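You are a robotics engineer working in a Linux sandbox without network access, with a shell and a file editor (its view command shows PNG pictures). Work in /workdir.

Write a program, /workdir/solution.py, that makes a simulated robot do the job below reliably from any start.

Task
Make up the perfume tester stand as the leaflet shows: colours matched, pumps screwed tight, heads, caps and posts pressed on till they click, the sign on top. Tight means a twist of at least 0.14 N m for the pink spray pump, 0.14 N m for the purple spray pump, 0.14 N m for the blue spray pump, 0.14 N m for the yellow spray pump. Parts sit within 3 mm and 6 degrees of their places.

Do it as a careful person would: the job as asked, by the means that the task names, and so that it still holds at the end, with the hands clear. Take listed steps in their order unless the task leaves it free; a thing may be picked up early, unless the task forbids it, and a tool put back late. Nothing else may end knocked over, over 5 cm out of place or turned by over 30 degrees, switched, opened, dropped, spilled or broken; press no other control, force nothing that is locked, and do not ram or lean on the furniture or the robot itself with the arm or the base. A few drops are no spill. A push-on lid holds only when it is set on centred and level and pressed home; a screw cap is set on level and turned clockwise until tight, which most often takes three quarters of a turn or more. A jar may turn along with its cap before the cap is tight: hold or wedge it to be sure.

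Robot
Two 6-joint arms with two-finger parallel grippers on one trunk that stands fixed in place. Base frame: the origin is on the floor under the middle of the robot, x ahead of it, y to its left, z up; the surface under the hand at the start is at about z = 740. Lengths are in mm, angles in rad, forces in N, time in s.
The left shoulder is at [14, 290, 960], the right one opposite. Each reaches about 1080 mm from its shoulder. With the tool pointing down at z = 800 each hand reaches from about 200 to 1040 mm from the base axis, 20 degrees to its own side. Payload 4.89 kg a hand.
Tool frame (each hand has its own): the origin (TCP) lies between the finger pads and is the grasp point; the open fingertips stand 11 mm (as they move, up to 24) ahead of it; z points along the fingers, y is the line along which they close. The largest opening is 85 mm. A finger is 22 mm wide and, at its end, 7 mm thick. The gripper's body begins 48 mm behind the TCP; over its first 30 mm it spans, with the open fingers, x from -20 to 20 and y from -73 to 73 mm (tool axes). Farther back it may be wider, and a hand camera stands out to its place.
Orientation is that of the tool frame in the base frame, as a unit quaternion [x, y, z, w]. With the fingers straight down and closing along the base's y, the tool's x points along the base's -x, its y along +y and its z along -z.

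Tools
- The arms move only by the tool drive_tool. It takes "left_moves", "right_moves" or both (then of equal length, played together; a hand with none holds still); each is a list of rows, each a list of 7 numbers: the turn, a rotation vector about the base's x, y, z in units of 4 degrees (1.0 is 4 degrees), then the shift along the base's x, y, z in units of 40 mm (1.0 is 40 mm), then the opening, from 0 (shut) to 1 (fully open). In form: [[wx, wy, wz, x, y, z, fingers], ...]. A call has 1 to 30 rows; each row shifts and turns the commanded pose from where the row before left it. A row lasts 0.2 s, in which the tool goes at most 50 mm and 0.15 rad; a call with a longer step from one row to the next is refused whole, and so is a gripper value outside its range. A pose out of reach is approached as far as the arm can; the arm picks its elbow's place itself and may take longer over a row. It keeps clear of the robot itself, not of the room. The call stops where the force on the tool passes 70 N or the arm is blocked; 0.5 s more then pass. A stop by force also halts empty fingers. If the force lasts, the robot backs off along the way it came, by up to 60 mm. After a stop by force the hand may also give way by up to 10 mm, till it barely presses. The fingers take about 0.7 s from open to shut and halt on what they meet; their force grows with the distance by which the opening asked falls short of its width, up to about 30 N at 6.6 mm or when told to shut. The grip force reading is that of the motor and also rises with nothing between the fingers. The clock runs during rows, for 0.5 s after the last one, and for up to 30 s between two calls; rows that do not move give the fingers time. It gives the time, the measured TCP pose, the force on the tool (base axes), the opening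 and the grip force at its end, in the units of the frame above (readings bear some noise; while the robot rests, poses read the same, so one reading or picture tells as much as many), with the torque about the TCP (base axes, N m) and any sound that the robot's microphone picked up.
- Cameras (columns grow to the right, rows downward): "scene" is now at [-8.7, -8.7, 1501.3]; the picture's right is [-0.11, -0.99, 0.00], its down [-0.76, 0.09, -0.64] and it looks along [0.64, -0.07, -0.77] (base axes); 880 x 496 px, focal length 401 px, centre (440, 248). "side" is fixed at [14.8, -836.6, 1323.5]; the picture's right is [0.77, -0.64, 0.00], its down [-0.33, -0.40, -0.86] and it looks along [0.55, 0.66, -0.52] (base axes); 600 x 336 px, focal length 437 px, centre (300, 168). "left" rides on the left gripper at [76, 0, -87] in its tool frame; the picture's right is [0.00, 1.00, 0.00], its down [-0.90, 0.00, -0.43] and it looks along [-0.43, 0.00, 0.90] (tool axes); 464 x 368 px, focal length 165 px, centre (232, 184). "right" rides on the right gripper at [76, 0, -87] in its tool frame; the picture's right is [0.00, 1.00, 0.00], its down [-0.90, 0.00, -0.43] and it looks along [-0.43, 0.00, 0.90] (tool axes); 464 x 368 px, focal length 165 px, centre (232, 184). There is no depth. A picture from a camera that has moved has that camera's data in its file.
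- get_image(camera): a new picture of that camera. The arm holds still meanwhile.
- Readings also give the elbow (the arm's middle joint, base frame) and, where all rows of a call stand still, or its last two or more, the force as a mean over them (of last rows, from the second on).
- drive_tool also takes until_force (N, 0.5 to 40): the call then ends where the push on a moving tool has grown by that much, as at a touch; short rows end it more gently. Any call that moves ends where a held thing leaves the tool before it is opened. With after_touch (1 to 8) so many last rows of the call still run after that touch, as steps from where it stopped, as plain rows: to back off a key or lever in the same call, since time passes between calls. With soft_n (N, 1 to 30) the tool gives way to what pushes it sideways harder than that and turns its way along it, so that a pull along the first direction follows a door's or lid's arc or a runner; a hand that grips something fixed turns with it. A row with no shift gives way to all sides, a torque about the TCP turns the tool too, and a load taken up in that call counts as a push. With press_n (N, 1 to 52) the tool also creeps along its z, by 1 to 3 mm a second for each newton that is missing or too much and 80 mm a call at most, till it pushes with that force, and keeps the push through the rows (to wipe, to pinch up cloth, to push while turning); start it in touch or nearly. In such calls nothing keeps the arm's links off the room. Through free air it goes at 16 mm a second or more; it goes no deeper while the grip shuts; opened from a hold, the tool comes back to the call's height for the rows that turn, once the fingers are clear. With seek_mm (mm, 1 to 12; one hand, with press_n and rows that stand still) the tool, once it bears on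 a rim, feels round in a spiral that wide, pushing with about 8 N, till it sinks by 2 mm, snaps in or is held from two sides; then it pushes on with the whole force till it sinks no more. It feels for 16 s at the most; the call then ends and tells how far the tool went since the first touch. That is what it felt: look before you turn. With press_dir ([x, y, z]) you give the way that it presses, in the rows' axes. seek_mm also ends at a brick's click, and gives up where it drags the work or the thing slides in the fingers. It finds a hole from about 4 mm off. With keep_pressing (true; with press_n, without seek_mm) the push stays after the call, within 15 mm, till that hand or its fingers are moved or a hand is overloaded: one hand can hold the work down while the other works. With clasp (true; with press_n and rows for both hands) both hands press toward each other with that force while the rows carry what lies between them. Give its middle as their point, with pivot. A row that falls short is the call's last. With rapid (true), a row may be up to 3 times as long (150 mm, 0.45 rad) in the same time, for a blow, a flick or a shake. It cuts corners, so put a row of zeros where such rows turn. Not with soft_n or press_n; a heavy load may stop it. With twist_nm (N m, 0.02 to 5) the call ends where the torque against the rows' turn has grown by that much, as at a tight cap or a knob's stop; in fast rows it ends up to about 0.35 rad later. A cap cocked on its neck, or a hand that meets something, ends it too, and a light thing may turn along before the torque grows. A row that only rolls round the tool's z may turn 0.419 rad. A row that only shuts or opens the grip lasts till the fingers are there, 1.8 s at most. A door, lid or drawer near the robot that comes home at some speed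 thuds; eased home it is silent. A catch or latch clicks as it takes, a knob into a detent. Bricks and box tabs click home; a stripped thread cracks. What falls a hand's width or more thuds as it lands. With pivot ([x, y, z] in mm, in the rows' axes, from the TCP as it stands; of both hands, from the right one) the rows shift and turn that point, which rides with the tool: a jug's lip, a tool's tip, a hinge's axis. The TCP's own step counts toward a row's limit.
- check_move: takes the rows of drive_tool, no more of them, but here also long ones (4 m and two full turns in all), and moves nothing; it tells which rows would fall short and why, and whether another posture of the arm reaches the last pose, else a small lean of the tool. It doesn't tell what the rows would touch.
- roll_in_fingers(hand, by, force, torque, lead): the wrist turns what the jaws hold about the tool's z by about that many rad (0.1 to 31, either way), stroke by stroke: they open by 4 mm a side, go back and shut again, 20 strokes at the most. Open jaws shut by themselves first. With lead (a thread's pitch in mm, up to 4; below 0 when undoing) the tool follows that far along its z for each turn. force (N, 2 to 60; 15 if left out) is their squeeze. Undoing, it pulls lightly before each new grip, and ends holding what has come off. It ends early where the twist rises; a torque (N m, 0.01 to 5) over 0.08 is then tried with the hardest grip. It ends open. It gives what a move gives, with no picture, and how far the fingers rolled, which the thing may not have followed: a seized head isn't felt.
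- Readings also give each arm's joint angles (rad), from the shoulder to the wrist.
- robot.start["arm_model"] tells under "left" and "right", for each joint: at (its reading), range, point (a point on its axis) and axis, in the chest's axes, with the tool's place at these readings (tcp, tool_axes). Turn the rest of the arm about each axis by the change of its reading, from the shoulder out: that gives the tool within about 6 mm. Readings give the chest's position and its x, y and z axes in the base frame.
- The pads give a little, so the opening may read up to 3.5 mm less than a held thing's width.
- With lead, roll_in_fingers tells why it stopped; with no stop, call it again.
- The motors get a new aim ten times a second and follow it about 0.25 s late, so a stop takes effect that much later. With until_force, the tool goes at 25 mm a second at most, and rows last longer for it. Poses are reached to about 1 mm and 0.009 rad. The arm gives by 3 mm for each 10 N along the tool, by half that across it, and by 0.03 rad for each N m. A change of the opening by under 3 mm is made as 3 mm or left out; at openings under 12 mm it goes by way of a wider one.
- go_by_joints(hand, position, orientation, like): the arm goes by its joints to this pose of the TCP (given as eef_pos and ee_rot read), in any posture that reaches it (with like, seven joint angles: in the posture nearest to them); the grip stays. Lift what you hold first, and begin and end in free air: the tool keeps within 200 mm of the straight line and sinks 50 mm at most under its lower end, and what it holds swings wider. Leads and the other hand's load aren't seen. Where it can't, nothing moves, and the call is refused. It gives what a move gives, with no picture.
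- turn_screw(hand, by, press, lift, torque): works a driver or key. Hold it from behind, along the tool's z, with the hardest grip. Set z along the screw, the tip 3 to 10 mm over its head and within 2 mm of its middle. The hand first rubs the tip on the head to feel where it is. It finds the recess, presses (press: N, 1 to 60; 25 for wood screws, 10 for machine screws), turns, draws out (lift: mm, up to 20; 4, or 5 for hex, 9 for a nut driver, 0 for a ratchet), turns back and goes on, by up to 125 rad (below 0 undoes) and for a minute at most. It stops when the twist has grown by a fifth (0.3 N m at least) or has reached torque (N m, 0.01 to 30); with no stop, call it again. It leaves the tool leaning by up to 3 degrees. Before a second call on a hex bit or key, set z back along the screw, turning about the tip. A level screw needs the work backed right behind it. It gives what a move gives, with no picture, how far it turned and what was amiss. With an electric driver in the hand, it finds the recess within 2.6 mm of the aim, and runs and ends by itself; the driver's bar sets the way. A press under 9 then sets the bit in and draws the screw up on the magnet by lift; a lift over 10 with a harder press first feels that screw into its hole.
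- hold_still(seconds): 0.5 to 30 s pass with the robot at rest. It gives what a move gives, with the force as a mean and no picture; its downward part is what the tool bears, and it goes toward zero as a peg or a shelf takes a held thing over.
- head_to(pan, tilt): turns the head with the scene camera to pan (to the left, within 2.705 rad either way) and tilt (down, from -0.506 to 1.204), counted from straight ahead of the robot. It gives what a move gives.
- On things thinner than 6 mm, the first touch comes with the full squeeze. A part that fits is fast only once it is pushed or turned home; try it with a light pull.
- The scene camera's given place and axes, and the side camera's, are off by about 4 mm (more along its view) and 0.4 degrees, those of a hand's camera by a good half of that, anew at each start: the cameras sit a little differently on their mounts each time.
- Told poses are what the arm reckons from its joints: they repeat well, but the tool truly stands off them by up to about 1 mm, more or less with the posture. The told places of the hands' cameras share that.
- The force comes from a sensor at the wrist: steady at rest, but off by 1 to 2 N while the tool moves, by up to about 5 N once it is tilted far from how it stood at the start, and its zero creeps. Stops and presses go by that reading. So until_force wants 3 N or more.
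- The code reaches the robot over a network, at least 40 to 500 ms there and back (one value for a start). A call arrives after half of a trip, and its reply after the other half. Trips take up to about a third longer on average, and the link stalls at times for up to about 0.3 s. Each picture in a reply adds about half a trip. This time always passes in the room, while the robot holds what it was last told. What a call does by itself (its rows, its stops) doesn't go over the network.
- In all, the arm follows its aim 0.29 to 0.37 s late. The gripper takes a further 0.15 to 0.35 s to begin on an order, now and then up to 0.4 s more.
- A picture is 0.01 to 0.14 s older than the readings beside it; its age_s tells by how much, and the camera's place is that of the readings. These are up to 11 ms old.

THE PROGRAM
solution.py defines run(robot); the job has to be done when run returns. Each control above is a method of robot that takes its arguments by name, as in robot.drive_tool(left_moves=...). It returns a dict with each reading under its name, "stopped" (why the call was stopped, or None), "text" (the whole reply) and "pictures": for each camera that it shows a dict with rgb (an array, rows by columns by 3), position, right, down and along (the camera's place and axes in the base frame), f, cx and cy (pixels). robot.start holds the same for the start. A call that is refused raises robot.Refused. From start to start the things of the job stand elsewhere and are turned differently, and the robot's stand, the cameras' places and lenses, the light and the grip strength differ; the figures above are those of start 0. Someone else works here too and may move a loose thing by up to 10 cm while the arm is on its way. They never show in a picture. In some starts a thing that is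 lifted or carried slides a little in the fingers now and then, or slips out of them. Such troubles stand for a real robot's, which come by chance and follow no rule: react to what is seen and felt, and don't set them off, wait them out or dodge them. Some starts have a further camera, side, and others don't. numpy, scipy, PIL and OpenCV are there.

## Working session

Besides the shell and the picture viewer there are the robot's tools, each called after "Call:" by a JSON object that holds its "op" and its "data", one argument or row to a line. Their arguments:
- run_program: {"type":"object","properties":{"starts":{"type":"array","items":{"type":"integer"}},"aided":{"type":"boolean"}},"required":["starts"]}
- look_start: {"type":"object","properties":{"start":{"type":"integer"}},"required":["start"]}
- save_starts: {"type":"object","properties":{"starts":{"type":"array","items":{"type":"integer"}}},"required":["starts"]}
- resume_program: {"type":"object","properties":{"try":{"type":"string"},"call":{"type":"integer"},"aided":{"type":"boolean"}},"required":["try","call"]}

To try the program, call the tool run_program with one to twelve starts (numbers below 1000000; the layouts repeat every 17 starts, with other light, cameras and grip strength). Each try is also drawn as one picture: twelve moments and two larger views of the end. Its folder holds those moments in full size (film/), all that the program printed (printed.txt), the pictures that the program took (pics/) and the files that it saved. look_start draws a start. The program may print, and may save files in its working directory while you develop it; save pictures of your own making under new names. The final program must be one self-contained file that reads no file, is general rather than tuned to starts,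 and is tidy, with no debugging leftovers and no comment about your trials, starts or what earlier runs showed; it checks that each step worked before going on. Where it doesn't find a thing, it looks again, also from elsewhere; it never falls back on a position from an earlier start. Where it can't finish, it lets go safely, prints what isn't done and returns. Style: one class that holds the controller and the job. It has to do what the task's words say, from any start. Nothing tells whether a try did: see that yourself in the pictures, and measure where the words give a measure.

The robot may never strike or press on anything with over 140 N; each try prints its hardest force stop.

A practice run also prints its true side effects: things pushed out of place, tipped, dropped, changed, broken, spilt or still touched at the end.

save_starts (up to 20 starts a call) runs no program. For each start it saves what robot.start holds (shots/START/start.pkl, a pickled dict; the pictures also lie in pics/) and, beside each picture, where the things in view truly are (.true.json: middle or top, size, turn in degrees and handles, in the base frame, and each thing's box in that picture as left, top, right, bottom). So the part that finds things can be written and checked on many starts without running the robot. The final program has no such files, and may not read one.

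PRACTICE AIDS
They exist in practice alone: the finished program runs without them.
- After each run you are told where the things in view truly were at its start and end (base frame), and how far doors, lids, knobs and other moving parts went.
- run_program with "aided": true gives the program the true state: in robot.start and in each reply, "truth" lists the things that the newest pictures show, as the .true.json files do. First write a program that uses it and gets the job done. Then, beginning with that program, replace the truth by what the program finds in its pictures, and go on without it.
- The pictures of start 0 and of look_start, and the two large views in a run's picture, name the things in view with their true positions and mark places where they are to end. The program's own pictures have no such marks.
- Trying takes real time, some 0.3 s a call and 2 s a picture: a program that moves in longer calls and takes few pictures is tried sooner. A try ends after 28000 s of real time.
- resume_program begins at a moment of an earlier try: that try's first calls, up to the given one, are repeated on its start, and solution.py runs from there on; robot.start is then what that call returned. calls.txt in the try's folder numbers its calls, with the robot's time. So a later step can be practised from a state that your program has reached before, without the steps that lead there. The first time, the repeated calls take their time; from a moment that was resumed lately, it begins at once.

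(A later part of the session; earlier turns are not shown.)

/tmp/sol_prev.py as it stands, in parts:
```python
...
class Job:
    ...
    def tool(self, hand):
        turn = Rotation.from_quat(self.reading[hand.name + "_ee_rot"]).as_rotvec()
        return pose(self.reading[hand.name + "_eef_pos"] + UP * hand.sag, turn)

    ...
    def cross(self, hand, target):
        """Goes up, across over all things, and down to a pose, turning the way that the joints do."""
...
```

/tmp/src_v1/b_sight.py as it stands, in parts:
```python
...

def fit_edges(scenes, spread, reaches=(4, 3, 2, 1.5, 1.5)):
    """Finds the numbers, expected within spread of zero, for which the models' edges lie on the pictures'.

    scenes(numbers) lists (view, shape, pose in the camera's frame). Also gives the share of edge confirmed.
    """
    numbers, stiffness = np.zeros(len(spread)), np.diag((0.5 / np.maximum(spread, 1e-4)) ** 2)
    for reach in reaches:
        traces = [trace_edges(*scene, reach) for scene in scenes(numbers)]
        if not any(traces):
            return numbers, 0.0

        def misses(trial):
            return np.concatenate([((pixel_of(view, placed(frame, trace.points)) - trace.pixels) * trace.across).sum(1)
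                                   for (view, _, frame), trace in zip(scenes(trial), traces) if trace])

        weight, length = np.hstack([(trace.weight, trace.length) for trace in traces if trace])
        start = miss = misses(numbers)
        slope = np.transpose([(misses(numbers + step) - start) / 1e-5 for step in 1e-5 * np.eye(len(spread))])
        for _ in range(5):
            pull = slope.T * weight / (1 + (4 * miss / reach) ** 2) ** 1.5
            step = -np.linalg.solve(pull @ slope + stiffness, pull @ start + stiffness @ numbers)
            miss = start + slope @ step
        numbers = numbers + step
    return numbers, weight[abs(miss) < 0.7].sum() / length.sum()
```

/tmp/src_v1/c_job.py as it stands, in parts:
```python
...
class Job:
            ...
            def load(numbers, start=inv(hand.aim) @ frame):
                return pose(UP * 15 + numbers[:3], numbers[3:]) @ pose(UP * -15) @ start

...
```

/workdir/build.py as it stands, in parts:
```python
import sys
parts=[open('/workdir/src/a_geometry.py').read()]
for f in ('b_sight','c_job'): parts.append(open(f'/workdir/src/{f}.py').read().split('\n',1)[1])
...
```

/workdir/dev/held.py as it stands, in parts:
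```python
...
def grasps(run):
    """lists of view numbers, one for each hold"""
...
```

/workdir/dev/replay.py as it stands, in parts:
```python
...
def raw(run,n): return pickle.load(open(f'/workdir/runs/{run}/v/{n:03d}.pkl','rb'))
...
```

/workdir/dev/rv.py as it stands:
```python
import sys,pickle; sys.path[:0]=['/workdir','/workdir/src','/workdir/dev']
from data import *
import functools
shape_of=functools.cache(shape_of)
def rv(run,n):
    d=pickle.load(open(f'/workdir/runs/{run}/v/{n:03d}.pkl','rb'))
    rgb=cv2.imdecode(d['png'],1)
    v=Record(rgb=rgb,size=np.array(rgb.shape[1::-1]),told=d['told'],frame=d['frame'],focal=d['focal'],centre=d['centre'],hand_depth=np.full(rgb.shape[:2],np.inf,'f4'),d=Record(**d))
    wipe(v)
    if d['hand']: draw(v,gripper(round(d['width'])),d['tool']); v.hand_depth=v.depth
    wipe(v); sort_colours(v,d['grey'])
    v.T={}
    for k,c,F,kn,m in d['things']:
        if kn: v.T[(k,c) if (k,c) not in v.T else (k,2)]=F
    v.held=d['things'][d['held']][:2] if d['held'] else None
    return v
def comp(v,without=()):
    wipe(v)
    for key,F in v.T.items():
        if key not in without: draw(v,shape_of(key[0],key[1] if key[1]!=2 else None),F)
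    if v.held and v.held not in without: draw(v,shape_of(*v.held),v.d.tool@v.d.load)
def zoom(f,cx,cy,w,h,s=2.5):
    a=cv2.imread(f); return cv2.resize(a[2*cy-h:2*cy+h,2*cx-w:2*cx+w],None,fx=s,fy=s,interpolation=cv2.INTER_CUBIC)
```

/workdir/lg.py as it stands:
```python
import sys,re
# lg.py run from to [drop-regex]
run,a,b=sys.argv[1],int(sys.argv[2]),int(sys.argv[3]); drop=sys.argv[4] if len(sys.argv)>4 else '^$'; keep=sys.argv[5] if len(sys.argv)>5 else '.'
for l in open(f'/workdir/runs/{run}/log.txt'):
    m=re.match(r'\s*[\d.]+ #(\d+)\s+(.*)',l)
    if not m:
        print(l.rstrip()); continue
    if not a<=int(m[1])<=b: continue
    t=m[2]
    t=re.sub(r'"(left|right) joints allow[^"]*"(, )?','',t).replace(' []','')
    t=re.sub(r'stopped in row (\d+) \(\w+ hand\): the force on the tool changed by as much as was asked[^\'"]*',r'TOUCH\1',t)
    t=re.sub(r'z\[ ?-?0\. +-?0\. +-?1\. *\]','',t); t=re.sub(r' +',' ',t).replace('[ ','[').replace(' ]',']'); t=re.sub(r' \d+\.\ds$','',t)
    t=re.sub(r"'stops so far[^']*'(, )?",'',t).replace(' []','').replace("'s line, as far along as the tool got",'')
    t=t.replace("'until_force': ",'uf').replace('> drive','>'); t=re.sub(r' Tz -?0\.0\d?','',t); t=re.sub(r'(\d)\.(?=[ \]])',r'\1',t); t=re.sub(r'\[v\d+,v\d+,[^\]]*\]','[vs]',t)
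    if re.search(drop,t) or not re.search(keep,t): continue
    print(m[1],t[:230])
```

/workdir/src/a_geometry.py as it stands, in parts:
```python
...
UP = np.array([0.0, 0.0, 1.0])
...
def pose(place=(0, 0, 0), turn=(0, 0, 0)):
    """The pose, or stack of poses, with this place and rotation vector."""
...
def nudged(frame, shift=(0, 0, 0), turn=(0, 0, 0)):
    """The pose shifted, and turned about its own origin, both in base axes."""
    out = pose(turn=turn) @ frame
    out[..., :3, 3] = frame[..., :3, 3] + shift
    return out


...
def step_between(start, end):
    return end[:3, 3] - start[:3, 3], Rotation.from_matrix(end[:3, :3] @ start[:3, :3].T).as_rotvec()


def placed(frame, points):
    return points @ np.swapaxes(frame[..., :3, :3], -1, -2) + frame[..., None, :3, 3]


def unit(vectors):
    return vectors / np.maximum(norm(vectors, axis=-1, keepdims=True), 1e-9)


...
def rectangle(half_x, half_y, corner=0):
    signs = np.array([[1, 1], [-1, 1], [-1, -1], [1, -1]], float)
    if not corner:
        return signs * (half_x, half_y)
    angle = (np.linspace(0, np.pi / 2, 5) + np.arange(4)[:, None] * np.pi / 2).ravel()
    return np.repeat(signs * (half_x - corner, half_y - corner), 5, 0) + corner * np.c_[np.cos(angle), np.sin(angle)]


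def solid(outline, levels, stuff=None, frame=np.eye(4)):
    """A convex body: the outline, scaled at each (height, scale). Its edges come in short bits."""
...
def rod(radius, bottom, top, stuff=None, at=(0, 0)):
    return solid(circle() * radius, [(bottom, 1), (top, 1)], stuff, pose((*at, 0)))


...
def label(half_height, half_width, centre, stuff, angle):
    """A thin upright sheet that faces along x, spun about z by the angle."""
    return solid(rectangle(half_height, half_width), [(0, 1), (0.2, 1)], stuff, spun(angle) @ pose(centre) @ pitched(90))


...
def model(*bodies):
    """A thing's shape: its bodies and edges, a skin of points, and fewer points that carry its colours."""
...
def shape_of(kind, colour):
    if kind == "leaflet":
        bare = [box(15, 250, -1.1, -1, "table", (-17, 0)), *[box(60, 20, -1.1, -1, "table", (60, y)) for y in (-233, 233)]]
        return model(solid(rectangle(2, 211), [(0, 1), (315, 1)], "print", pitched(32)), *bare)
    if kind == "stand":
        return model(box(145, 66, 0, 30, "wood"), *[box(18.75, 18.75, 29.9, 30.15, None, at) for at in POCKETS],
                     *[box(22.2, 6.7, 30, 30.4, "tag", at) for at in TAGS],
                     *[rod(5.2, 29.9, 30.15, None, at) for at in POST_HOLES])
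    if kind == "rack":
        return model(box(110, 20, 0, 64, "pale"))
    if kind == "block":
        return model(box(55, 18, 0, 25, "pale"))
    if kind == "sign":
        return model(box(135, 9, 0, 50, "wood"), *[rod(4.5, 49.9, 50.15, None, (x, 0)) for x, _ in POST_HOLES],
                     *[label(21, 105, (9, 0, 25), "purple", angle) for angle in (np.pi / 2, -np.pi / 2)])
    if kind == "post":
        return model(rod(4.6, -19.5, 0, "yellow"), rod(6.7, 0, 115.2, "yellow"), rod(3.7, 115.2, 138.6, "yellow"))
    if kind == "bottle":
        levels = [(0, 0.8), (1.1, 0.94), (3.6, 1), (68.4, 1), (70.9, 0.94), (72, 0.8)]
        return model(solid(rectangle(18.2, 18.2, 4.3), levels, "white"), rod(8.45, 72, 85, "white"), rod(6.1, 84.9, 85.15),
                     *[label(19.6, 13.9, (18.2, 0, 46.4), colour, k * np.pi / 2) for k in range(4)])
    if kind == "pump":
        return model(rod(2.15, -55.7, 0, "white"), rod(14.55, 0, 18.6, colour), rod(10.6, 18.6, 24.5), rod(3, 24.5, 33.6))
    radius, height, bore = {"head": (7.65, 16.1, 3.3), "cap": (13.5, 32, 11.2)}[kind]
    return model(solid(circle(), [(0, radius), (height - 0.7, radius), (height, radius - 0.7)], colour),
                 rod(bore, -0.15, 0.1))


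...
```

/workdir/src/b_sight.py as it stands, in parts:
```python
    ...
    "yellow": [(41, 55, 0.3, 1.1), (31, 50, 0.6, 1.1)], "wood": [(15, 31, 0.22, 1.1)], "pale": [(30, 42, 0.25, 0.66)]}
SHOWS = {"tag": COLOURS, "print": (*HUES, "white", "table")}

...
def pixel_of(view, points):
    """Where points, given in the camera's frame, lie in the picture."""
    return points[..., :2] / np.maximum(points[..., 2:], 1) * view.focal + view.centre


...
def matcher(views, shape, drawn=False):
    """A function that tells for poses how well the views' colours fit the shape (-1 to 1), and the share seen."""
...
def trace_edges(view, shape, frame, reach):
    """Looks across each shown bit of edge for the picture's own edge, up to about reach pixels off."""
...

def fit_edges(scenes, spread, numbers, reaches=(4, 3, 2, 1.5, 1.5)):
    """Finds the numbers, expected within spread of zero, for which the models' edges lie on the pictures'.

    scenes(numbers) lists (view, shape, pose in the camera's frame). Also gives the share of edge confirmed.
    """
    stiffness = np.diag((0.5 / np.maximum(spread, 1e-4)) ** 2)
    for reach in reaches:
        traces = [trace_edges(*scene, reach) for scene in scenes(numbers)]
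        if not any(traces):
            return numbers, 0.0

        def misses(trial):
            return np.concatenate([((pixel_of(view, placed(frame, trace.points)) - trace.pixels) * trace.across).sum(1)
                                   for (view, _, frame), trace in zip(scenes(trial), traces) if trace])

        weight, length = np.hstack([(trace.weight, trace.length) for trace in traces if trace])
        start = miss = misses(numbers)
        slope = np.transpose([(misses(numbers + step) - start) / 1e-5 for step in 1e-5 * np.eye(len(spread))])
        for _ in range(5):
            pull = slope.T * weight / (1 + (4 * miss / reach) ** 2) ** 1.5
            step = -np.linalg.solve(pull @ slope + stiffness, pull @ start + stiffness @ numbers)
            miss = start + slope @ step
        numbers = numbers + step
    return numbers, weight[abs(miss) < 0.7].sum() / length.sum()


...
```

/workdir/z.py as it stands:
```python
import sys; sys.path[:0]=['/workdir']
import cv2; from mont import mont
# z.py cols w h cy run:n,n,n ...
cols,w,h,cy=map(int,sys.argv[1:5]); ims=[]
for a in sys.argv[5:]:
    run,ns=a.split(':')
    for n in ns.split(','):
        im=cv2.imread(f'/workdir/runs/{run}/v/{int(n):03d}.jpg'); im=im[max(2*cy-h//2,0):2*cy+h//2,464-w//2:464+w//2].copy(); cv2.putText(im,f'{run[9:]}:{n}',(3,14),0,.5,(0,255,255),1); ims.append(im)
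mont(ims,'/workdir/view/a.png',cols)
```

```bash
cd /workdir; export OMP_NUM_THREADS=1 OPENBLAS_NUM_THREADS=1; python - <<'E'
import re
p='/workdir/src/a_geometry.py'; s=open(p).read()
s=s.replace('''        levels = [(0, 0.8), (1.1, 0.94), (3.6, 1), (68.4, 1), (70.9, 0.94), (72, 0.8)]
        return model(solid(rectangle(18.2, 18.2, 4.3), levels, "white"), rod(8.45, 72, 85, "white"), rod(6.1, 84.9, 85.15),
                     *[label(19.6, 13.9, (18.2, 0, 46.4), colour, k * np.pi / 2) for k in range(4)])''','''        levels = [(0, 0.83), (0.9, 0.95), (3, 1), (69, 1), (71.1, 0.95), (72, 0.83)]
        return model(solid(rectangle(18, 18, 4.3), levels, "white"), rod(8.4, 72, 85, "white"), rod(6.1, 84.9, 85.15),
                     *[label(19.7, 13.7, (18, 0, 46), colour, k * np.pi / 2) for k in range(4)])''')
open(p,'w').write(s)
p='/workdir/src/b_sight.py'; s=open(p).read()
i=s.index('def fit_edges')
s=s[:i]+'''def fit_edges(scenes, spread, reaches=(4, 3, 2, 1.5, 1.5)):
    """Finds the numbers, expected within spread of zero, for which the models' edges lie on the pictures'.

    scenes(numbers) lists (view, shape, pose in the camera's frame). Also gives the share of edge confirmed.
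    As the errors along an outline go together, each outline counts as a few measurements only.
    """
    stiffness, numbers = np.diag((0.5 / np.maximum(spread, 1e-4)) ** 2), np.zeros(len(spread))
    for reach in reaches:
        traces = [trace_edges(*scene, reach) for scene in scenes(numbers)]
        if not any(traces):
            return numbers, 0.0

        def misses(trial):
            return np.concatenate([((pixel_of(view, placed(frame, trace.points)) - trace.pixels) * trace.across).sum(1)
                                   for (view, _, frame), trace in zip(scenes(trial), traces) if trace])

        weight, length = np.hstack([(trace.weight, trace.length) for trace in traces if trace])
        worth = weight * min(EVIDENCE * sum(map(bool, traces)) / length.sum(), 1)
        start = miss = misses(numbers)
        slope = np.transpose([(misses(numbers + step) - start) / 1e-5 for step in 1e-5 * np.eye(len(spread))])
        for _ in range(5):
            pull = slope.T * worth / (1 + (4 * miss / reach) ** 2) ** 1.5
            step = -np.linalg.solve(pull @ slope + stiffness, pull @ start + stiffness @ numbers)
            miss = start + slope @ step
        numbers = numbers + step
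    return numbers, weight[abs(miss) < 0.7].sum() / (length.sum() + 1)


def fit_body(views, things, spread, pivot):
    """The change of pose that fits things, as one body, to the views' edges, and the share of edge confirmed.

    The spread tells how far they may shift along and turn about the pivot's axes. Their apparent size is a poor
    measure of their distance, so it is left free.
    """
    def change(numbers):
        return pivot @ pose(numbers[:3], numbers[3:6]) @ inv(pivot)

    def scenes(numbers):
        moved = change(numbers)
        return [(view, thing.shape, inv(nudged(view.frame, (view.frame - pivot)[:3, 3] * numbers[6])) @ moved @ thing.frame)
                for view in views for thing in things]

    numbers, support = fit_edges(scenes, (*spread, SIZE))
    return change(numbers), support
'''
s=s.replace('SHOWS = {','EVIDENCE, SIZE = 30, 0.015\nSHOWS = {')
open(p,'w').write(s)
E
cat > /tmp/t3.py <<'E'
import sys; sys.path[:0]=['/workdir/dev']
from held import *
import b_sight
def pv(v):
    pivot=v.d.tool@pose(UP*15); level = unit(np.cross(pivot[:3, 1], UP)); pivot[:3, :3] = np.transpose([level, pivot[:3, 1], np.cross(level, pivot[:3, 1])]); return pivot
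C=[]
for run in ('010_start1','010_start3','010_start7','010_start10','010_start11','010_start4','010_start6'):
    S0=raw(run,24)['things'][1][2]
    for g in grasps(run):
        if len(g)<3: continue
        V=[rv(run,n) for n in g[:3]]; L=V[0].d.load; W=[]
        for v in V:
            comp(v,[v.held]); w=copy.copy(v); comp(w,[('stand',None)]); W.append(w); v.maps=v.spent=w.maps=w.spent=None
        C.append((run,V,W,L,S0))
st=shape_of('stand',None)
for ev,size in ((1e4,1e-4),(60,.015),(20,.015),(8,.015),(20,1e-4)):
    b_sight.EVIDENCE,b_sight.SIZE=ev,size; R={}; S=[]
    for run,V,W,L,S0 in C:
        sh=shape_of(*V[0].held); ln=round(np.degrees(np.arctan2(-inv(L)[0,2],-inv(L)[2,2]))/15)*15; o=[]
        for v in V:
            F=v.d.tool@L; ch,sup=fit_body([v],[Record(shape=sh,frame=F)],(1,.7,.5,.003,.005,.003),pv(v))
            low=sh.corners[:,2].min(); D=inv(F)@ch@F; o.append(np.r_[placed(D,UP[None]*low)[0]-UP*low,np.degrees(step_between(np.eye(4),D)[1][1]),sup])
        R.setdefault((V[0].held[0],ln),[]).append(o)
        o=[]
        for w in W[1:]:
            piv=pose((*(w.d.tool@L)[:2,3],770)); ch,sup=fit_body([w],[Record(shape=st,frame=S0)],(.7,.7,.5,0,0,.002),piv); o.append(np.r_[(ch@piv-piv)[:3,3],sup])
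        if o[0][3]>.5: S.append(o)
    print('==',ev,size); S=np.array(S); print('stand sd',S[:,1].std(0),'max',abs(S[:,1]).max(0),'between views',(S[:,1]-S[:,0]).std(0),'sup',np.percentile(S[:,:,3],[0,5,50]))
    for k in sorted(R):
        a=np.array(R[k]); print(k,len(a),'first',a[:,0].mean(0),a[:,0].std(0)[:4],'later',a[:,1:].mean((0,1)),a[:,1:].std((0,1))[:4])
E
python /tmp/t3.py
```

```text
== 10000.0 0.0001
stand sd [0.6  0.52 0.25 0.08] max [1.49 1.21 1.28 1.  ] between views [0.15 0.2  0.16 0.04] sup [0.66 0.72 0.88]
('bottle', -45) 2 first [ 1.51  0.63  0.39 -0.07  0.77] [0.71 0.49 0.01 0.14] later [ 1.54  0.69  0.36 -0.03  0.77] [0.5  0.47 0.04 0.11]
('bottle', 0) 27 first [ 0.18  0.41 -0.39  0.08  0.74] [0.5  0.31 0.24 0.09] later [ 0.07  0.34 -0.31  0.12  0.72] [0.53 0.29 0.23 0.09]
('cap', 0) 12 first [0.17 0.59 0.17 0.01 0.89] [0.71 0.13 0.19 0.04] later [0.14 0.82 0.12 0.02 0.87] [0.68 0.11 0.18 0.04]
('head', 0) 15 first [-0.05  0.53 -0.    0.    0.69] [0.42 0.31 0.07 0.01] later [-0.27  0.58 -0.09 -0.    0.73] [0.74 0.33 0.13 0.01]
('post', 0) 5 first [ 0.93  0.3  -0.03 -0.15  0.79] [0.33 0.19 0.08 0.02] later [ 0.73  0.48 -0.02 -0.08  0.77] [0.4  0.18 0.1  0.05]
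('post', 90) 1 first [-0.16  0.69  0.02 -0.06  0.84] [0. 0. 0. 0.] later [-0.53  0.67 -0.43  0.23  0.76] [0.02 0.01 0.   0.  ]
('pump', -45) 24 first [ 0.1   0.52 -0.01 -0.07  0.75] [0.15 0.47 0.74 0.05] later [ 0.42  0.57  0.07 -0.02  0.71] [0.71 0.5  0.41 0.05]
('pump', 0) 1 first [ 0.09  0.68 -0.49 -0.14  0.53] [0. 0. 0. 0.] later [-0.48  0.64 -0.05 -0.11  0.58] [0.05 0.01 0.05 0.01]
('pump', 90) 3 first [-0.38  0.69 -0.06  0.08  0.7 ] [0.16 0.21 0.49 0.09] later [-0.57  0.68 -0.46  0.15  0.63] [0.57 0.21 0.17 0.08]
('sign', 0) 3 first [ 0.24  0.63  0.14 -0.06  0.84] [0.8  0.2  0.31 0.07] later [ 0.09  0.59 -0.29  0.05  0.75] [0.81 0.19 0.16 0.06]
== 60 0.015
stand sd [0.53 0.45 0.14 0.08] max [1.35 1.09 0.57 1.  ] between views [0.13 0.16 0.05 0.04] sup [0.66 0.72 0.87]
('bottle', -45) 2 first [ 0.57  0.66  0.49 -0.01  0.78] [0.26 0.47 0.07 0.06] later [0.53 0.72 0.44 0.02 0.78] [0.17 0.45 0.06 0.03]
('bottle', 0) 27 first [-0.05  0.35 -0.05  0.07  0.76] [0.4  0.28 0.07 0.05] later [-0.09  0.3  -0.05  0.08  0.73] [0.44 0.24 0.09 0.05]
('cap', 0) 12 first [ 0.24  0.59  0.07 -0.01  0.89] [0.64 0.13 0.1  0.02] later [0.19 0.79 0.05 0.01 0.87] [0.62 0.14 0.08 0.02]
('head', 0) 15 first [-0.05  0.53  0.    0.    0.69] [0.43 0.31 0.08 0.01] later [-0.27  0.58 -0.08 -0.    0.74] [0.75 0.28 0.14 0.01]
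('post', 0) 5 first [ 0.89  0.32 -0.01 -0.15  0.8 ] [0.46 0.21 0.09 0.05] later [ 0.64  0.47  0.   -0.06  0.77] [0.41 0.17 0.07 0.06]
('post', 90) 1 first [ 0.05  0.68  0.2  -0.08  0.86] [0. 0. 0. 0.] later [-0.01  0.66 -0.13  0.06  0.75] [0.   0.01 0.   0.  ]
('pump', -45) 24 first [ 0.06  0.51 -0.07 -0.04  0.77] [0.09 0.46 0.63 0.04] later [ 0.24  0.55  0.05 -0.    0.72] [0.43 0.49 0.39 0.04]
('pump', 0) 1 first [-0.36  0.6  -0.23 -0.07  0.56] [0. 0. 0. 0.] later [-0.49  0.61 -0.1  -0.07  0.58] [0.01 0.02 0.01 0.01]
('pump', 90) 3 first [-0.12  0.69  0.06  0.04  0.7 ] [0.01 0.2  0.4  0.05] later [-0.    0.69 -0.19  0.08  0.63] [0.32 0.19 0.07 0.03]
('sign', 0) 3 first [ 0.23  0.62  0.05 -0.03  0.84] [0.77 0.19 0.14 0.04] later [-0.19  0.59 -0.08  0.03  0.74] [0.67 0.17 0.1  0.03]
== 20 0.015
stand sd [0.44 0.34 0.11 0.09] max [0.95 0.78 0.35 1.  ] between views [0.11 0.12 0.04 0.04] sup [0.62 0.7  0.86]
('bottle', -45) 2 first [ 0.32  0.55  0.3  -0.    0.78] [0.41 0.34 0.21 0.02] later [0.29 0.69 0.2  0.01 0.75] [0.09 0.44 0.13 0.01]
('bottle', 0) 27 first [-0.01  0.24 -0.03  0.02  0.74] [0.4  0.21 0.07 0.02] later [-0.03  0.22 -0.03  0.03  0.71] [0.42 0.19 0.08 0.02]
('cap', 0) 12 first [ 0.24  0.56  0.07 -0.    0.88] [0.62 0.12 0.1  0.01] later [0.19 0.72 0.05 0.01 0.86] [0.6  0.13 0.08 0.01]
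('head', 0) 15 first [-0.05  0.53  0.    0.    0.7 ] [0.43 0.31 0.08 0.01] later [-0.27  0.57 -0.08 -0.    0.73] [0.75 0.28 0.14 0.01]
('post', 0) 5 first [ 0.61  0.31  0.02 -0.07  0.79] [0.31 0.15 0.06 0.01] later [ 0.48  0.46  0.03 -0.03  0.75] [0.3  0.14 0.07 0.02]
('post', 90) 1 first [-0.02  0.62  0.15 -0.02  0.85] [0. 0. 0. 0.] later [-0.    0.62 -0.11  0.03  0.76] [0.01 0.01 0.   0.  ]
('pump', -45) 24 first [ 0.02  0.48 -0.07 -0.01  0.75] [0.04 0.44 0.55 0.01] later [ 0.08  0.47  0.02 -0.    0.67] [0.21 0.41 0.23 0.01]
('pump', 0) 1 first [-0.33  0.5  -0.15 -0.02  0.52] [0. 0. 0. 0.] later [-0.52  0.55 -0.09 -0.03  0.57] [0.01 0.01 0.01 0.  ]
('pump', 90) 3 first [-0.07  0.64  0.06  0.01  0.7 ] [0.04 0.17 0.35 0.02] later [ 0.06  0.62 -0.13  0.03  0.64] [0.31 0.16 0.08 0.02]
('sign', 0) 3 first [ 0.14  0.61  0.02 -0.    0.84] [0.57 0.16 0.08 0.03] later [-0.07  0.57 -0.03  0.01  0.74] [0.45 0.12 0.05 0.02]
== 8 0.015
stand sd [0.33 0.2  0.08 0.12] max [0.71 0.46 0.25 1.  ] between views [0.09 0.08 0.03 0.05] sup [0.49 0.61 0.84]
('bottle', -45) 2 first [0.09 0.44 0.16 0.   0.72] [0.22 0.32 0.09 0.  ] later [ 0.1   0.47  0.07 -0.    0.67] [0.22 0.33 0.05 0.  ]
('bottle', 0) 27 first [-0.01  0.13 -0.02  0.01  0.71] [0.36 0.14 0.07 0.01] later [-0.02  0.12 -0.01  0.01  0.69] [0.37 0.13 0.07 0.01]
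('cap', 0) 12 first [ 0.24  0.45  0.06 -0.    0.87] [0.55 0.12 0.09 0.01] later [0.2  0.55 0.05 0.   0.82] [0.52 0.14 0.08 0.01]
('head', 0) 15 first [-0.03  0.36 -0.    0.    0.66] [0.35 0.21 0.06 0.  ] later [-0.26  0.29 -0.06  0.    0.67] [0.58 0.21 0.11 0.01]
('post', 0) 5 first [ 0.41  0.26  0.04 -0.03  0.79] [0.24 0.14 0.05 0.01] later [ 0.34  0.33  0.04 -0.01  0.72] [0.24 0.09 0.05 0.01]
('post', 90) 1 first [-0.02  0.52  0.1  -0.    0.85] [0. 0. 0. 0.] later [-0.03  0.55 -0.06  0.02  0.73] [0.02 0.01 0.01 0.  ]
('pump', -45) 24 first [ 0.01  0.4  -0.05 -0.    0.72] [0.02 0.36 0.42 0.01] later [ 0.03  0.27  0.   -0.    0.61] [0.09 0.27 0.09 0.  ]
('pump', 0) 1 first [-0.19  0.21 -0.05 -0.01  0.43] [0. 0. 0. 0.] later [-0.46  0.41 -0.08 -0.01  0.54] [0.02 0.01 0.   0.  ]
('pump', 90) 3 first [-0.04  0.53  0.04  0.    0.68] [0.04 0.13 0.26 0.  ] later [ 0.06  0.4  -0.06  0.01  0.6 ] [0.23 0.17 0.07 0.01]
('sign', 0) 3 first [0.1  0.57 0.01 0.   0.84] [0.38 0.15 0.03 0.02] later [-0.04  0.53 -0.01  0.    0.72] [0.25 0.08 0.01 0.01]
== 20 0.0001
stand sd [0.46 0.37 0.11 0.09] max [0.98 0.95 0.37 1.  ] between views [0.12 0.14 0.07 0.04] sup [0.63 0.69 0.86]
('bottle', -45) 2 first [0.44 0.57 0.25 0.   0.74] [0.6  0.41 0.09 0.03] later [0.46 0.7  0.14 0.   0.77] [0.3  0.38 0.16 0.01]
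('bottle', 0) 27 first [ 0.03  0.23 -0.06  0.01  0.71] [0.4  0.18 0.08 0.03] later [-0.01  0.23 -0.04  0.02  0.68] [0.42 0.18 0.09 0.02]
('cap', 0) 12 first [0.22 0.53 0.12 0.   0.87] [0.65 0.15 0.11 0.03] later [0.16 0.74 0.09 0.01 0.86] [0.62 0.13 0.11 0.03]
('head', 0) 15 first [-0.05  0.53 -0.    0.    0.68] [0.42 0.31 0.07 0.01] later [-0.27  0.57 -0.09 -0.    0.73] [0.74 0.33 0.13 0.01]
('post', 0) 5 first [ 0.65  0.29  0.02 -0.07  0.78] [0.31 0.15 0.06 0.02] later [ 0.49  0.46  0.02 -0.03  0.75] [0.28 0.14 0.07 0.02]
('post', 90) 1 first [-0.06  0.62  0.09 -0.01  0.85] [0. 0. 0. 0.] later [-0.14  0.62 -0.16  0.05  0.71] [0.04 0.01 0.01 0.  ]
('pump', -45) 24 first [ 0.01  0.48 -0.04 -0.01  0.74] [0.05 0.43 0.59 0.01] later [ 0.09  0.47  0.02 -0.    0.66] [0.22 0.4  0.23 0.01]
('pump', 0) 1 first [-0.2   0.47 -0.11 -0.02  0.42] [0. 0. 0. 0.] later [-0.53  0.56 -0.08 -0.03  0.57] [0.02 0.01 0.01 0.  ]
('pump', 90) 3 first [-0.1   0.64  0.07  0.01  0.69] [0.03 0.16 0.35 0.01] later [ 0.    0.59 -0.11  0.03  0.62] [0.34 0.16 0.11 0.02]
('sign', 0) 3 first [ 0.19  0.61  0.01 -0.01  0.84] [0.72 0.17 0.06 0.02] later [-0.08  0.57 -0.05 -0.    0.74] [0.59 0.13 0.02 0.01]
```

```bash
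cd /workdir; export OMP_NUM_THREADS=1 OPENBLAS_NUM_THREADS=1; sed -i 's/EVIDENCE, SIZE = 30, 0.015/EVIDENCE, SIZE = 60, 0.015/' src/b_sight.py; cat > /tmp/t4.py <<'E'
import sys; sys.path[:0]=['/workdir/dev']
from held import *
def pv(v):
    pivot=v.d.tool@pose(UP*15); level = unit(np.cross(pivot[:3, 1], UP)); pivot[:3, :3] = np.transpose([level, pivot[:3, 1], np.cross(level, pivot[:3, 1])]); return pivot
def fits(v,sh,starts,spread,pivot):
    match=matcher([v],sh); out=[]
    for S in starts:
        ch,sup=fit_body([v],[Record(shape=sh,frame=S)],spread,pivot); out.append((ch@S,sup,match((ch@S)[None])[0][0]))
    return out
SL=np.arange(0,37,3.); PI=np.radians([0,3,-3,7,-7,12,-12])
def one(a):
    run,g=a; rng=np.random.default_rng(g[0]); v0=rv(run,g[0]); v=rv(run,g[2]); comp(v0,[v.held]); comp(v,[v.held]); sh=shape_of(*v.held)
    L=pose((0,.55,0))@v0.d.load; F=v0.d.tool@L; L=inv(v0.d.tool)@fits(v0,sh,[F],(1,.4,.4,.003,.003,.003),pv(v0))[0][0]
    F=v.d.tool@L; P=pv(v); res=[]
    for s,p in ((0,0),(rng.uniform(2,9),0),(rng.uniform(2,20),rng.normal(0,.1))):
        N=P@pose(turn=(0,p,0))@pose(UP*s)@inv(P)@F
        grid=[(a,b) for b in PI for a in SL]
        o=fits(v,sh,[P@pose(UP*-a,(0,b,0))@inv(P)@N for a,b in grid],(.3,.3,2,.003,.01,.003),P)
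        low=UP[None]*sh.corners[:,2].min()
        res.append(np.array([[a,b,sup,col,*(placed(inv(F)@G,low)-low)[0],np.degrees(step_between(np.eye(4),inv(F)@G)[1][1])] for (a,b),(G,sup,col) in zip(grid,o)]))
    return run,g[2],v.held[0],round(np.degrees(np.arctan2(-inv(L)[0,2],-inv(L)[2,2]))/15)*15,res
if __name__=='__main__':
    A=[(run,g) for run in ('010_start1','010_start3','010_start7','010_start10','010_start9','010_start8','010_start6') for g in grasps(run) if len(g)>2]
    import multiprocessing as mp
    with mp.Pool(2) as p: pickle.dump(p.map(one,A,1),open('/tmp/t4.pkl','wb'))
E
time python /tmp/t4.py; cat > /tmp/t5.py <<'E'
import pickle,numpy as np,collections
np.set_printoptions(precision=1,suppress=True,linewidth=200)
D=pickle.load(open('/tmp/t4.pkl','rb'))
def run(cw,t0,tp,show=False,nop=False):
    bad=np.zeros(3,int)
    for run,n,k,ln,res in D:
        if run[-2:] in('t8','t9') and k=='bottle': 
            if show: a=res[0]; m=a[:,2]+cw*a[:,3]+t0*(a[:,0]==0)*(a[:,1]==0)+tp*(a[:,1]==0); print('real',run,n,a[m.argmax()]*[1,57,100,100,1,1,1,1])
            continue
        for i,a in enumerate(res):
            m=a[:,2]+cw*a[:,3]+t0*(a[:,0]==0)*(a[:,1]==0)+(tp+9*nop)*(a[:,1]==0); b=a[m.argmax()]
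            if np.hypot(b[4],b[5])>2 or abs(b[6])>2:
                bad[i]+=1
                if show and i<show: print(i,run[9:],n,k,ln,b*[1,57,100,100,1,1,1,1])
    return bad
print(len(D))
for cw in (0.15,.3,.6):
    print(cw,[(t0,tp,*run(cw,t0,tp).tolist()) for t0 in (0.03,.08) for tp in (0,.04,.08,.15)])
print(run(.3,.05,.08,2))
E
python /tmp/t5.py
```

```text
92
0.15 [(0.03, 0, 19, 31, 31), (0.03, 0.04, 9, 15, 30), (0.03, 0.08, 3, 7, 28), (0.03, 0.15, 1, 3, 32), (0.08, 0, 8, 31, 31), (0.08, 0.04, 4, 15, 30), (0.08, 0.08, 3, 8, 30), (0.08, 0.15, 2, 4, 33)]
0.3 [(0.03, 0, 19, 31, 31), (0.03, 0.04, 9, 15, 30), (0.03, 0.08, 3, 7, 30), (0.03, 0.15, 1, 3, 32), (0.08, 0, 7, 30, 31), (0.08, 0.04, 4, 14, 31), (0.08, 0.08, 3, 7, 30), (0.08, 0.15, 2, 3, 33)]
0.6 [(0.03, 0, 21, 31, 33), (0.03, 0.04, 8, 20, 30), (0.03, 0.08, 4, 9, 32), (0.03, 0.15, 1, 5, 32), (0.08, 0, 7, 30, 34), (0.08, 0.04, 4, 18, 31), (0.08, 0.08, 3, 9, 30), (0.08, 0.15, 2, 5, 32)]
1 1 83 head 0 [ 0.   0.  51.4 73.7 -0.1  0.   3.5  0. ]
0 1 89 head 0 [ 0.   0.  69.1 79.2 -0.   0.2 -2.6  0. ]
1 1 89 head 0 [ 9.   0.  74.3 72.4  0.1  0.2 -2.9 -0. ]
0 7 74 pump 90 [ 0.   7.  76.8 34.9 -7.8  0.   1.2  6.6]
1 7 74 pump 90 [ 6.   7.  76.5 31.4 -6.9  0.   1.9  6.7]
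1 7 85 pump -45 [ 6.   7.  80.2 12.7 -8.1 -0.1 -1.1  7. ]
0 10 52 pump -45 [ 0.   3.  70.9 28.4 -4.   0.2 -1.   3.3]
1 10 52 pump -45 [ 9.   3.  65.9 29.  -3.5  0.1 -1.3  3.2]
real 010_start9 27 [12.   0.  84.9 69.5  0.8 -0.2 -9.3  0.2]
real 010_start9 33 [ 0.   0.  68.9 46.9  0.1 -0.1  0.1 -0.1]
real 010_start9 39 [ 0.   0.  80.9 50.3  0.1 -0.2 -2.9 -0.1]
real 010_start9 45 [ 0.   0.  80.8 64.5 -0.2 -0.1 -3.3  0.1]
1 9 66 pump -45 [ 0.   0.  65.8  7.3 -0.3 -0.1  6.8  0.3]
1 9 101 pump -45 [ 9.   7.  65.3 31.6 -7.8 -0.1 -1.4  7. ]
real 010_start8 37 [ 0.   0.  72.  53.5 -0.  -0.   0.   0. ]
real 010_start8 43 [ 0.   0.  70.9 47.7 -0.1 -0.2  0.   0.1]
real 010_start8 49 [ 0.   0.  74.9 29.8 -0.3 -0.4 -0.5  0.3]
[ 3  7 29]
real	2m18.801s
user	4m32.630s
sys	0m0.680s
```

```bash
cd /workdir; python lg.py 010_start5 140 166 'search|look|confirm' | cut -c1-260 | head -40; python lg.py 010_start2 140 700 'search' 'fell short|met some|stopped|plan\(' | cut -c1-250 | head
```

```text
140 > l 6 {uf10} [606.6, -95.6, 844.9] F [0.6, 0.4, -0.3] w 34.4 41.5
141 > l 25 {uf10} [606.5, -95.4, 819.3] F [-1.8, 2.0, 7.6] w 34.4 41.2
141 lower left [607 -94.65 747.92]y-63.8 -> -0.08
141 release left
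142 > l 2 [606.5, -95.3, 819.3] F [0.2, 0.7, 0.3] w 43.7 0.0
143 > l 5 [607.0, -95.1, 861.1] F [0.1, 0.1, 0.1] w 43.7 0.1
144 > l 2 [606.9, -95.2, 861.2] F [-0.1, -0.2, -0.3] w 49.6 0.1
145 measure the stand [v49] [2,2,1.50,0,0,0.01] -> 0.93 d[0.22 0.08 0.21] r[-0 -0 -0] [582.4 10.23 740.12]y-63.8
145 sight_seat yellow bottle [0 0 0]
145 inspect yellow bottle h 0.77
145 plan pink bottle [514.5 93.84 748.11]y-63.8 -> None
145 plan pink bottle arr(12, 4, 4) -> plan(left cost=8.2 w=36 lean=90 at=[953.32 332.26 767.83]y-151.8)
145 mount pink bottle plan(left cost=8.2 w=36 lean=90 at=[953.32 332.26 767.83]y-151.8)
145 fetch pink bottle plan(left cost=8.2 w=36 lean=90 at=[953.32 332.26 767.83]y-151.8)
146 > l 16 [952.9, 332.3, 865.4] F [-0.5, 0.4, 0.0] w 85.2 0.1
147 sight pink bottle left -> True
148 > l 2 [953.0, 332.4, 865.6] F [-0.2, 0.6, -0.2] w 48.4 0.0
149 > l 2 {uf5} [953.0, 332.3, 856.9] F [0.0, 0.2, 0.2] w 48.4 0.1
150 > l 13 {uf5} [952.7, 332.0, 796.7] F [0.5, 0.0, 0.5] w 48.4 0.0
151 sight pink bottle left -> True
152 > l 2 {uf5} [953.7, 332.1, 791.9] F [-0.1, 1.1, 0.8] w 48.4 0.0
153 > l 5 {uf5} [953.9, 331.8, 771.8] F [-0.2, 0.4, 0.4] w 48.4 0.1
154 > l 4 {uf5} [952.9, 331.7, 767.1] F [0.4, 0.9, 0.0] w 48.4 0.1
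155 > l 2 [952.9, 331.6, 767.4] F [0.6, 0.6, 0.0] w 34.4 42.0
157 > l 3 [952.8, 331.7, 796.9] F [0.1, 0.3, -1.3] w 34.4 41.8
157 set_down left
158 > l 26 [535.0, 317.1, 817.9] F [-0.5, 0.4, -1.0] w 34.7 41.4
160 > l 1 {uf4} [535.2, 317.3, 808.7] F [-0.6, 0.6, -0.4] w 34.7 41.5
161 > l 7 {uf4} [535.0, 316.4, 778.2] F [-0.3, 0.9, -0.2] w 34.7 41.7
162 > l 10 {uf4} [535.4, 316.3, 769.7] F [0.8, 0.5, 0.9] w 34.7 41.5 ["TOUCH9"]
162 release left
163 > l 2 [535.3, 316.3, 769.7] F [0.5, 0.5, 0.6] w 45.0 0.2
164 > l 5 [533.4, 316.2, 814.0] F [0.0, 0.6, 0.3] w 45.0 0.0
164 plan pink bottle [514.5 93.84 748.11]y-63.8 -> plan(right cost=8.7 w=36 lean=-45 at=[524.3 314.75 768.54]z[0.7 0.07 -0.71]y-174.1)
164 mount pink bottle plan(right cost=8.7 w=36 lean=-45 at=[524.3 314.75 768.54]z[0.7 0.07 -0.71]y-174.1)
164 fetch pink bottle plan(right cost=8.7 w=36 lean=-45 at=[524.3 314.75 768.54]z[0.7 0.07 -0.71]y-174.1)
164 park left
165 > l 14 [329.7, 600.1, 1079.2] F [0.5, 0.4, 0.5] w 45.0 0.1
166 > r 30 [448.5, 277.5, 860.0] F [-2.9, 0.4, 1.6] w 85.2 0.0
244 plan blue pump [636.35 -84.53 820.12]y-89.7 -> plan(left cost=2.0 w=29.4 lean=-45 at=[526.02 -13.57 766.72]z[0.23 0.67 -0.71]y-108.7)
244 mount blue pump plan(left cost=2.0 w=29.4 lean=-45 at=[526.02 -13.57 766.72]z[0.23 0.67 -0.71]y-108.7)
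244 fetch blue pump plan(left cost=2.0 w=29.4 lean=-45 at=[526.02 -13.57 766.72]z[0.23 0.67 -0.71]y-108.7)
252 !! fetch RuntimeError('the fingers met something')
252 !! mount RuntimeError('the fingers met something')
330 !! locate RuntimeError('the arm fell short')
```

```bash
cd /workdir; python lg.py 010_start5 167 171 'search|look|confirm' | cut -c1-420 | head -14; grep -m2 "meet the other" runs/010_start5/log.txt | cut -c1-900; python lg.py 010_start2 245 253 'search' | cut -c1-200; python lg.py 010_start2 326 331 'search' | cut -c1-300; python z.py 3 520 560 200 010_start2:51,52,53
```

```text
167 > r 3 [448.7, 279.5, 860.8] F [-3.0, 0.6, 1.8] w 85.2 0.0 ['right hand out of reach, approached as far as the arm can: row 1 (row 1: the arm would meet the other arm; short by 28.0 mm and 0.105 rad)', ]
167 !! fetch RuntimeError('the arm fell short')
167 !! mount RuntimeError('the arm fell short')
167 recover 
167 release right
168 > r 5 [448.8, 279.5, 860.8] F [-2.9, 0.7, 1.9] Tz -0.1 w 85.2 0.0 ['right hand out of reach, approached as far as the arm can: row 1 (row 1: the arm would meet the other arm; short by 11.0 mm and 0.0 rad)', ]
168 plan pink bottle [514.5 93.84 748.11]y-63.8 -> plan(right cost=9.7 w=36 lean=-45 at=[524.3 314.75 768.54]z[0.7 0.07 -0.71]y-174.1)
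168 mount pink bottle plan(right cost=9.7 w=36 lean=-45 at=[524.3 314.75 768.54]z[0.7 0.07 -0.71]y-174.1)
168 fetch pink bottle plan(right cost=9.7 w=36 lean=-45 at=[524.3 314.75 768.54]z[0.7 0.07 -0.71]y-174.1)
169 > r 5 [448.7, 279.5, 860.8] F [-2.9, 0.6, 2.0] Tz -0.1 w 85.2 0.1 ['right hand out of reach, approached as far as the arm can: row 2 (row 2: the arm would meet the other arm; short by 25.0 mm and 0.052 rad)', ]
169 !! fetch RuntimeError('the arm fell short')
169 !! mount RuntimeError('the arm fell short')
169 recover 
169 release right
 363.4 #167   > drive r 3  [448.7, 279.5, 860.8] F [-3.0, 0.6, 1.8] Tz -0.09 w 85.2 0.0 ['right hand out of reach, approached as far as the arm can: row 1 (row 1: the arm would meet the other arm; short by 28.0 mm and 0.105 rad)', "right joints allow a turn about the tool's z of: [5.236, 0.0]", 'stops so far: 1, the hardest at 102 N']
 364.5 #168   > drive r 5  [448.8, 279.5, 860.8] F [-2.9, 0.7, 1.9] Tz -0.1 w 85.2 0.0 ['right hand out of reach, approached as far as the arm can: row 1 (row 1: the arm would meet the other arm; short by 11.0 mm and 0.0 rad)', "right joints allow a turn about the tool's z of: [5.236, 0.0]", 'stops so far: 1, the hardest at 102 N']
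245 > l 30 [517.4, -82.5, 878.4] F [2.3, 0.5, -2.2] Tz 0.24 w 84.8 0.1
246 > l 6 [503.0, -80.5, 835.8] F [2.6, 1.1, -1.3] Tz 0.27 w 84.8 0.2
247 look 93
247 confirm blue pump v93 sup 0.77 col 0.56 d[0.17 -3.15 -0] r[0 -0 -0.54]
247 sight blue pump left -> True
248 > l 2 [503.1, -80.5, 835.9] F [2.7, 1.0, -1.4] Tz 0.28 w 41.2 0.0
249 > l 2 {uf5} [505.0, -76.9, 829.8] F [2.2, -0.2, -1.8] Tz 0.27 w 41.2 0.1
250 > l 13 {uf5} [520.0, -37.6, 788.5] F [2.7, 0.0, -1.9] Tz 0.31 w 41.2 0.1
251 look 94
251 confirm blue pump v94 sup 0.80 col 0.60 d[0.45 -0.12 0] r[-0 0 0.06]
251 sight blue pump left -> True
252 > l 3 {uf5} [519.9, -35.3, 786.2] F [2.5, 0.7, -1.6] Tz 0.28 w 41.2 0.1 ["TOUCH3"]
252 lose blue pump
252 !! fetch RuntimeError('the fingers met something')
252 !! mount RuntimeError('the fingers met something')
252 recover 
252 release left
253 > l 4 [509.1, -65.9, 818.8] F [2.3, 0.7, -2.6] Tz 0.23 w 41.2 0.1
253 locate blue pump
326 > r 8 [855.1, -176.7, 959.4] F [-0.7, -0.7, -0.9] w 85.2 0.0
327 look 127
328 > r 15 [727.3, -177.0, 959.2] F [-0.3, -0.6, -0.7] w 85.2 0.0
329 look 128
330 > r 15 [727.8, -304.4, 959.4] F [-0.3, 0.4, -0.9] w 85.2 0.0
330 !! locate RuntimeError('the arm fell short')
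330 recover 
330 release right
331 > r 4 [727.9, -304.1, 1004.2] F [-0.2, -0.5, -1.1] w 85.2 0.0
331 locate purple pump
```

```bash
cd /workdir; grep -n -A3 -B6 "fell short" runs/010_start2/log.txt | cut -c1-420 | head -14; python z.py 2 760 700 190 010_start2:93,94
```

```text
557- 818.1 #325  > drive r 30  [855.8, -199.5, 945.4] F [-0.6, -0.7, -1.3] Tz -0.01 w 85.2 0.1 ["right joints allow a turn about the tool's z of: [1.396, -4.712]"]
558- 831.1 #326  > drive r 8  [855.1, -176.7, 959.4] F [-0.7, -0.7, -0.9] Tz -0.01 w 85.2 0.0 ["right joints allow a turn about the tool's z of: [0.524, -5.411]"]
559- 833.6 #327  look 127
560- 833.6 #328  > drive r 15  [727.3, -177.0, 959.2] F [-0.3, -0.6, -0.7] Tz -0.03 w 85.2 0.0 ["right joints allow a turn about the tool's z of: [2.094, -3.84]"]
561- 838.0 #329  look 128
562- 838.0 #330  > drive r 15  [727.8, -304.4, 959.4] F [-0.3, 0.4, -0.9] Tz -0.01 w 85.2 0.0 ["right joints allow a turn about the tool's z of: [3.84, -2.094]"]
563: 842.4 #330 !! locate RuntimeError('the arm fell short')
564- 842.4 #330 recover 
565- 842.4 #330  release right
566- 842.4 #331   > drive r 4  [727.9, -304.1, 1004.2] F [-0.2, -0.5, -1.1] Tz -0.02 w 85.2 0.0 ["right joints allow a turn about the tool's z of: [3.84, -2.094]"]
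```

View /workdir/view/a.png

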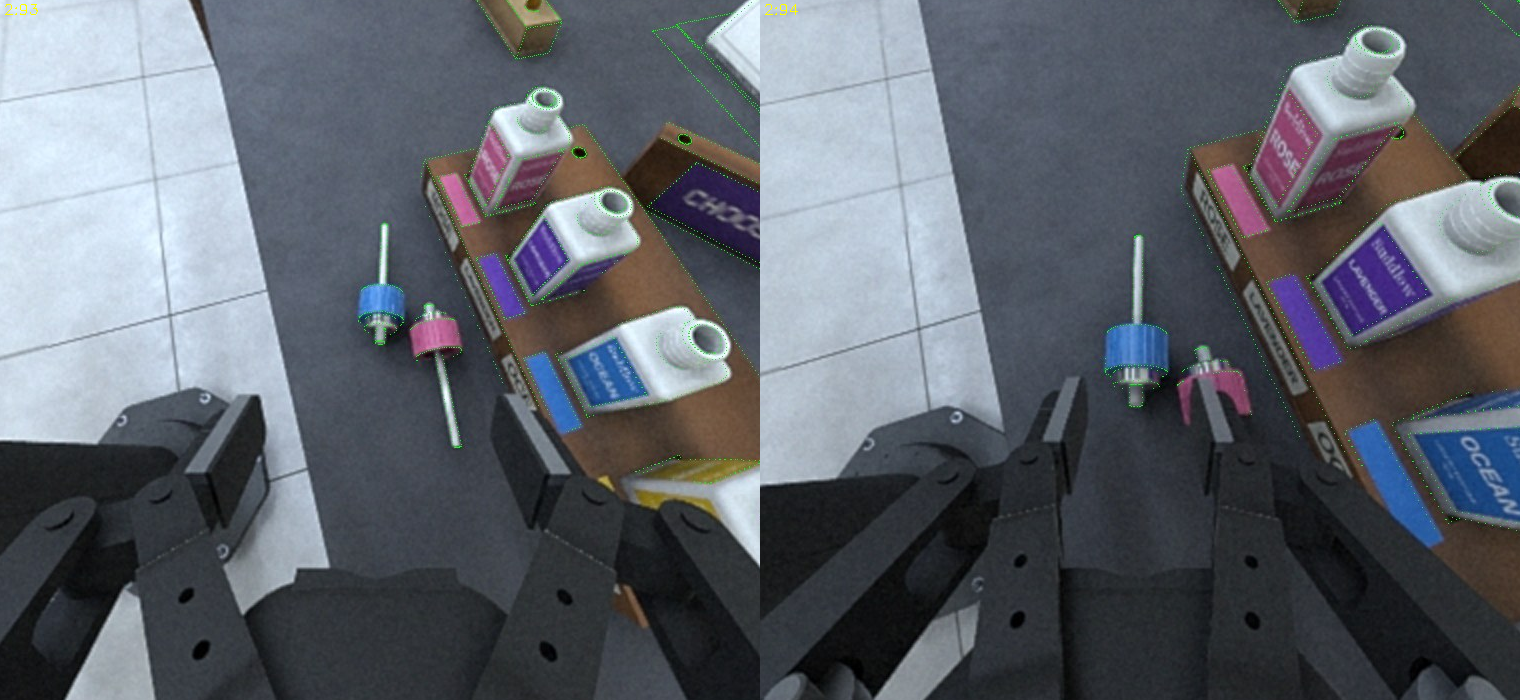

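```bash
cd /workdir; grep -H "out of reach" runs/010_start*/log.txt | grep -v start5 | sed -e 's/runs.010_//; s/.log.txt//; s/"\(left\|right\) joints allow.*//; s/hand out of reach, approached as far as the arm can//; s/  */ /g' | cut -c1-330 | head -20; grep -h -o "'[a-z][^']*'" runs/010_start*/log.txt | sed -e 's/[0-9.-]\+/N/g' | cut -c1-150 | sort | uniq -c | sort -rn | head -30
```

```text
   1368 'until_force'
    127 's z of: [N, N]", '
    101 's z of: [N, N]", "stopped in row N (right hand): the force on the tool changed by as much as was asked; the commanded pose now lies on the row'
     96 'torque'
     96 'strokes: N'
     96 'lead'
     96 'force'
     96 'fingers rolled: N'
     96 'by'
     65 's z of: [N, N]", "stopped in row N (left hand): the force on the tool changed by as much as was asked; the commanded pose now lies on the row'
     32 'stopped: the twist at the wrist rose to the torque asked for'
     12 'the arm fell short'
     12 'it has moved'
     10 'right hand out of reach, approached as far as the arm can: row N (row N: the arm would meet the other arm; short by N mm and N rad)'
      4 'the fingers met something'
      3 'stopped in row N (left hand): the force on the tool passed its limit at N N (the readings are from after the stop); the commanded pose is now the mea
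      2 'it has slipped out'
```

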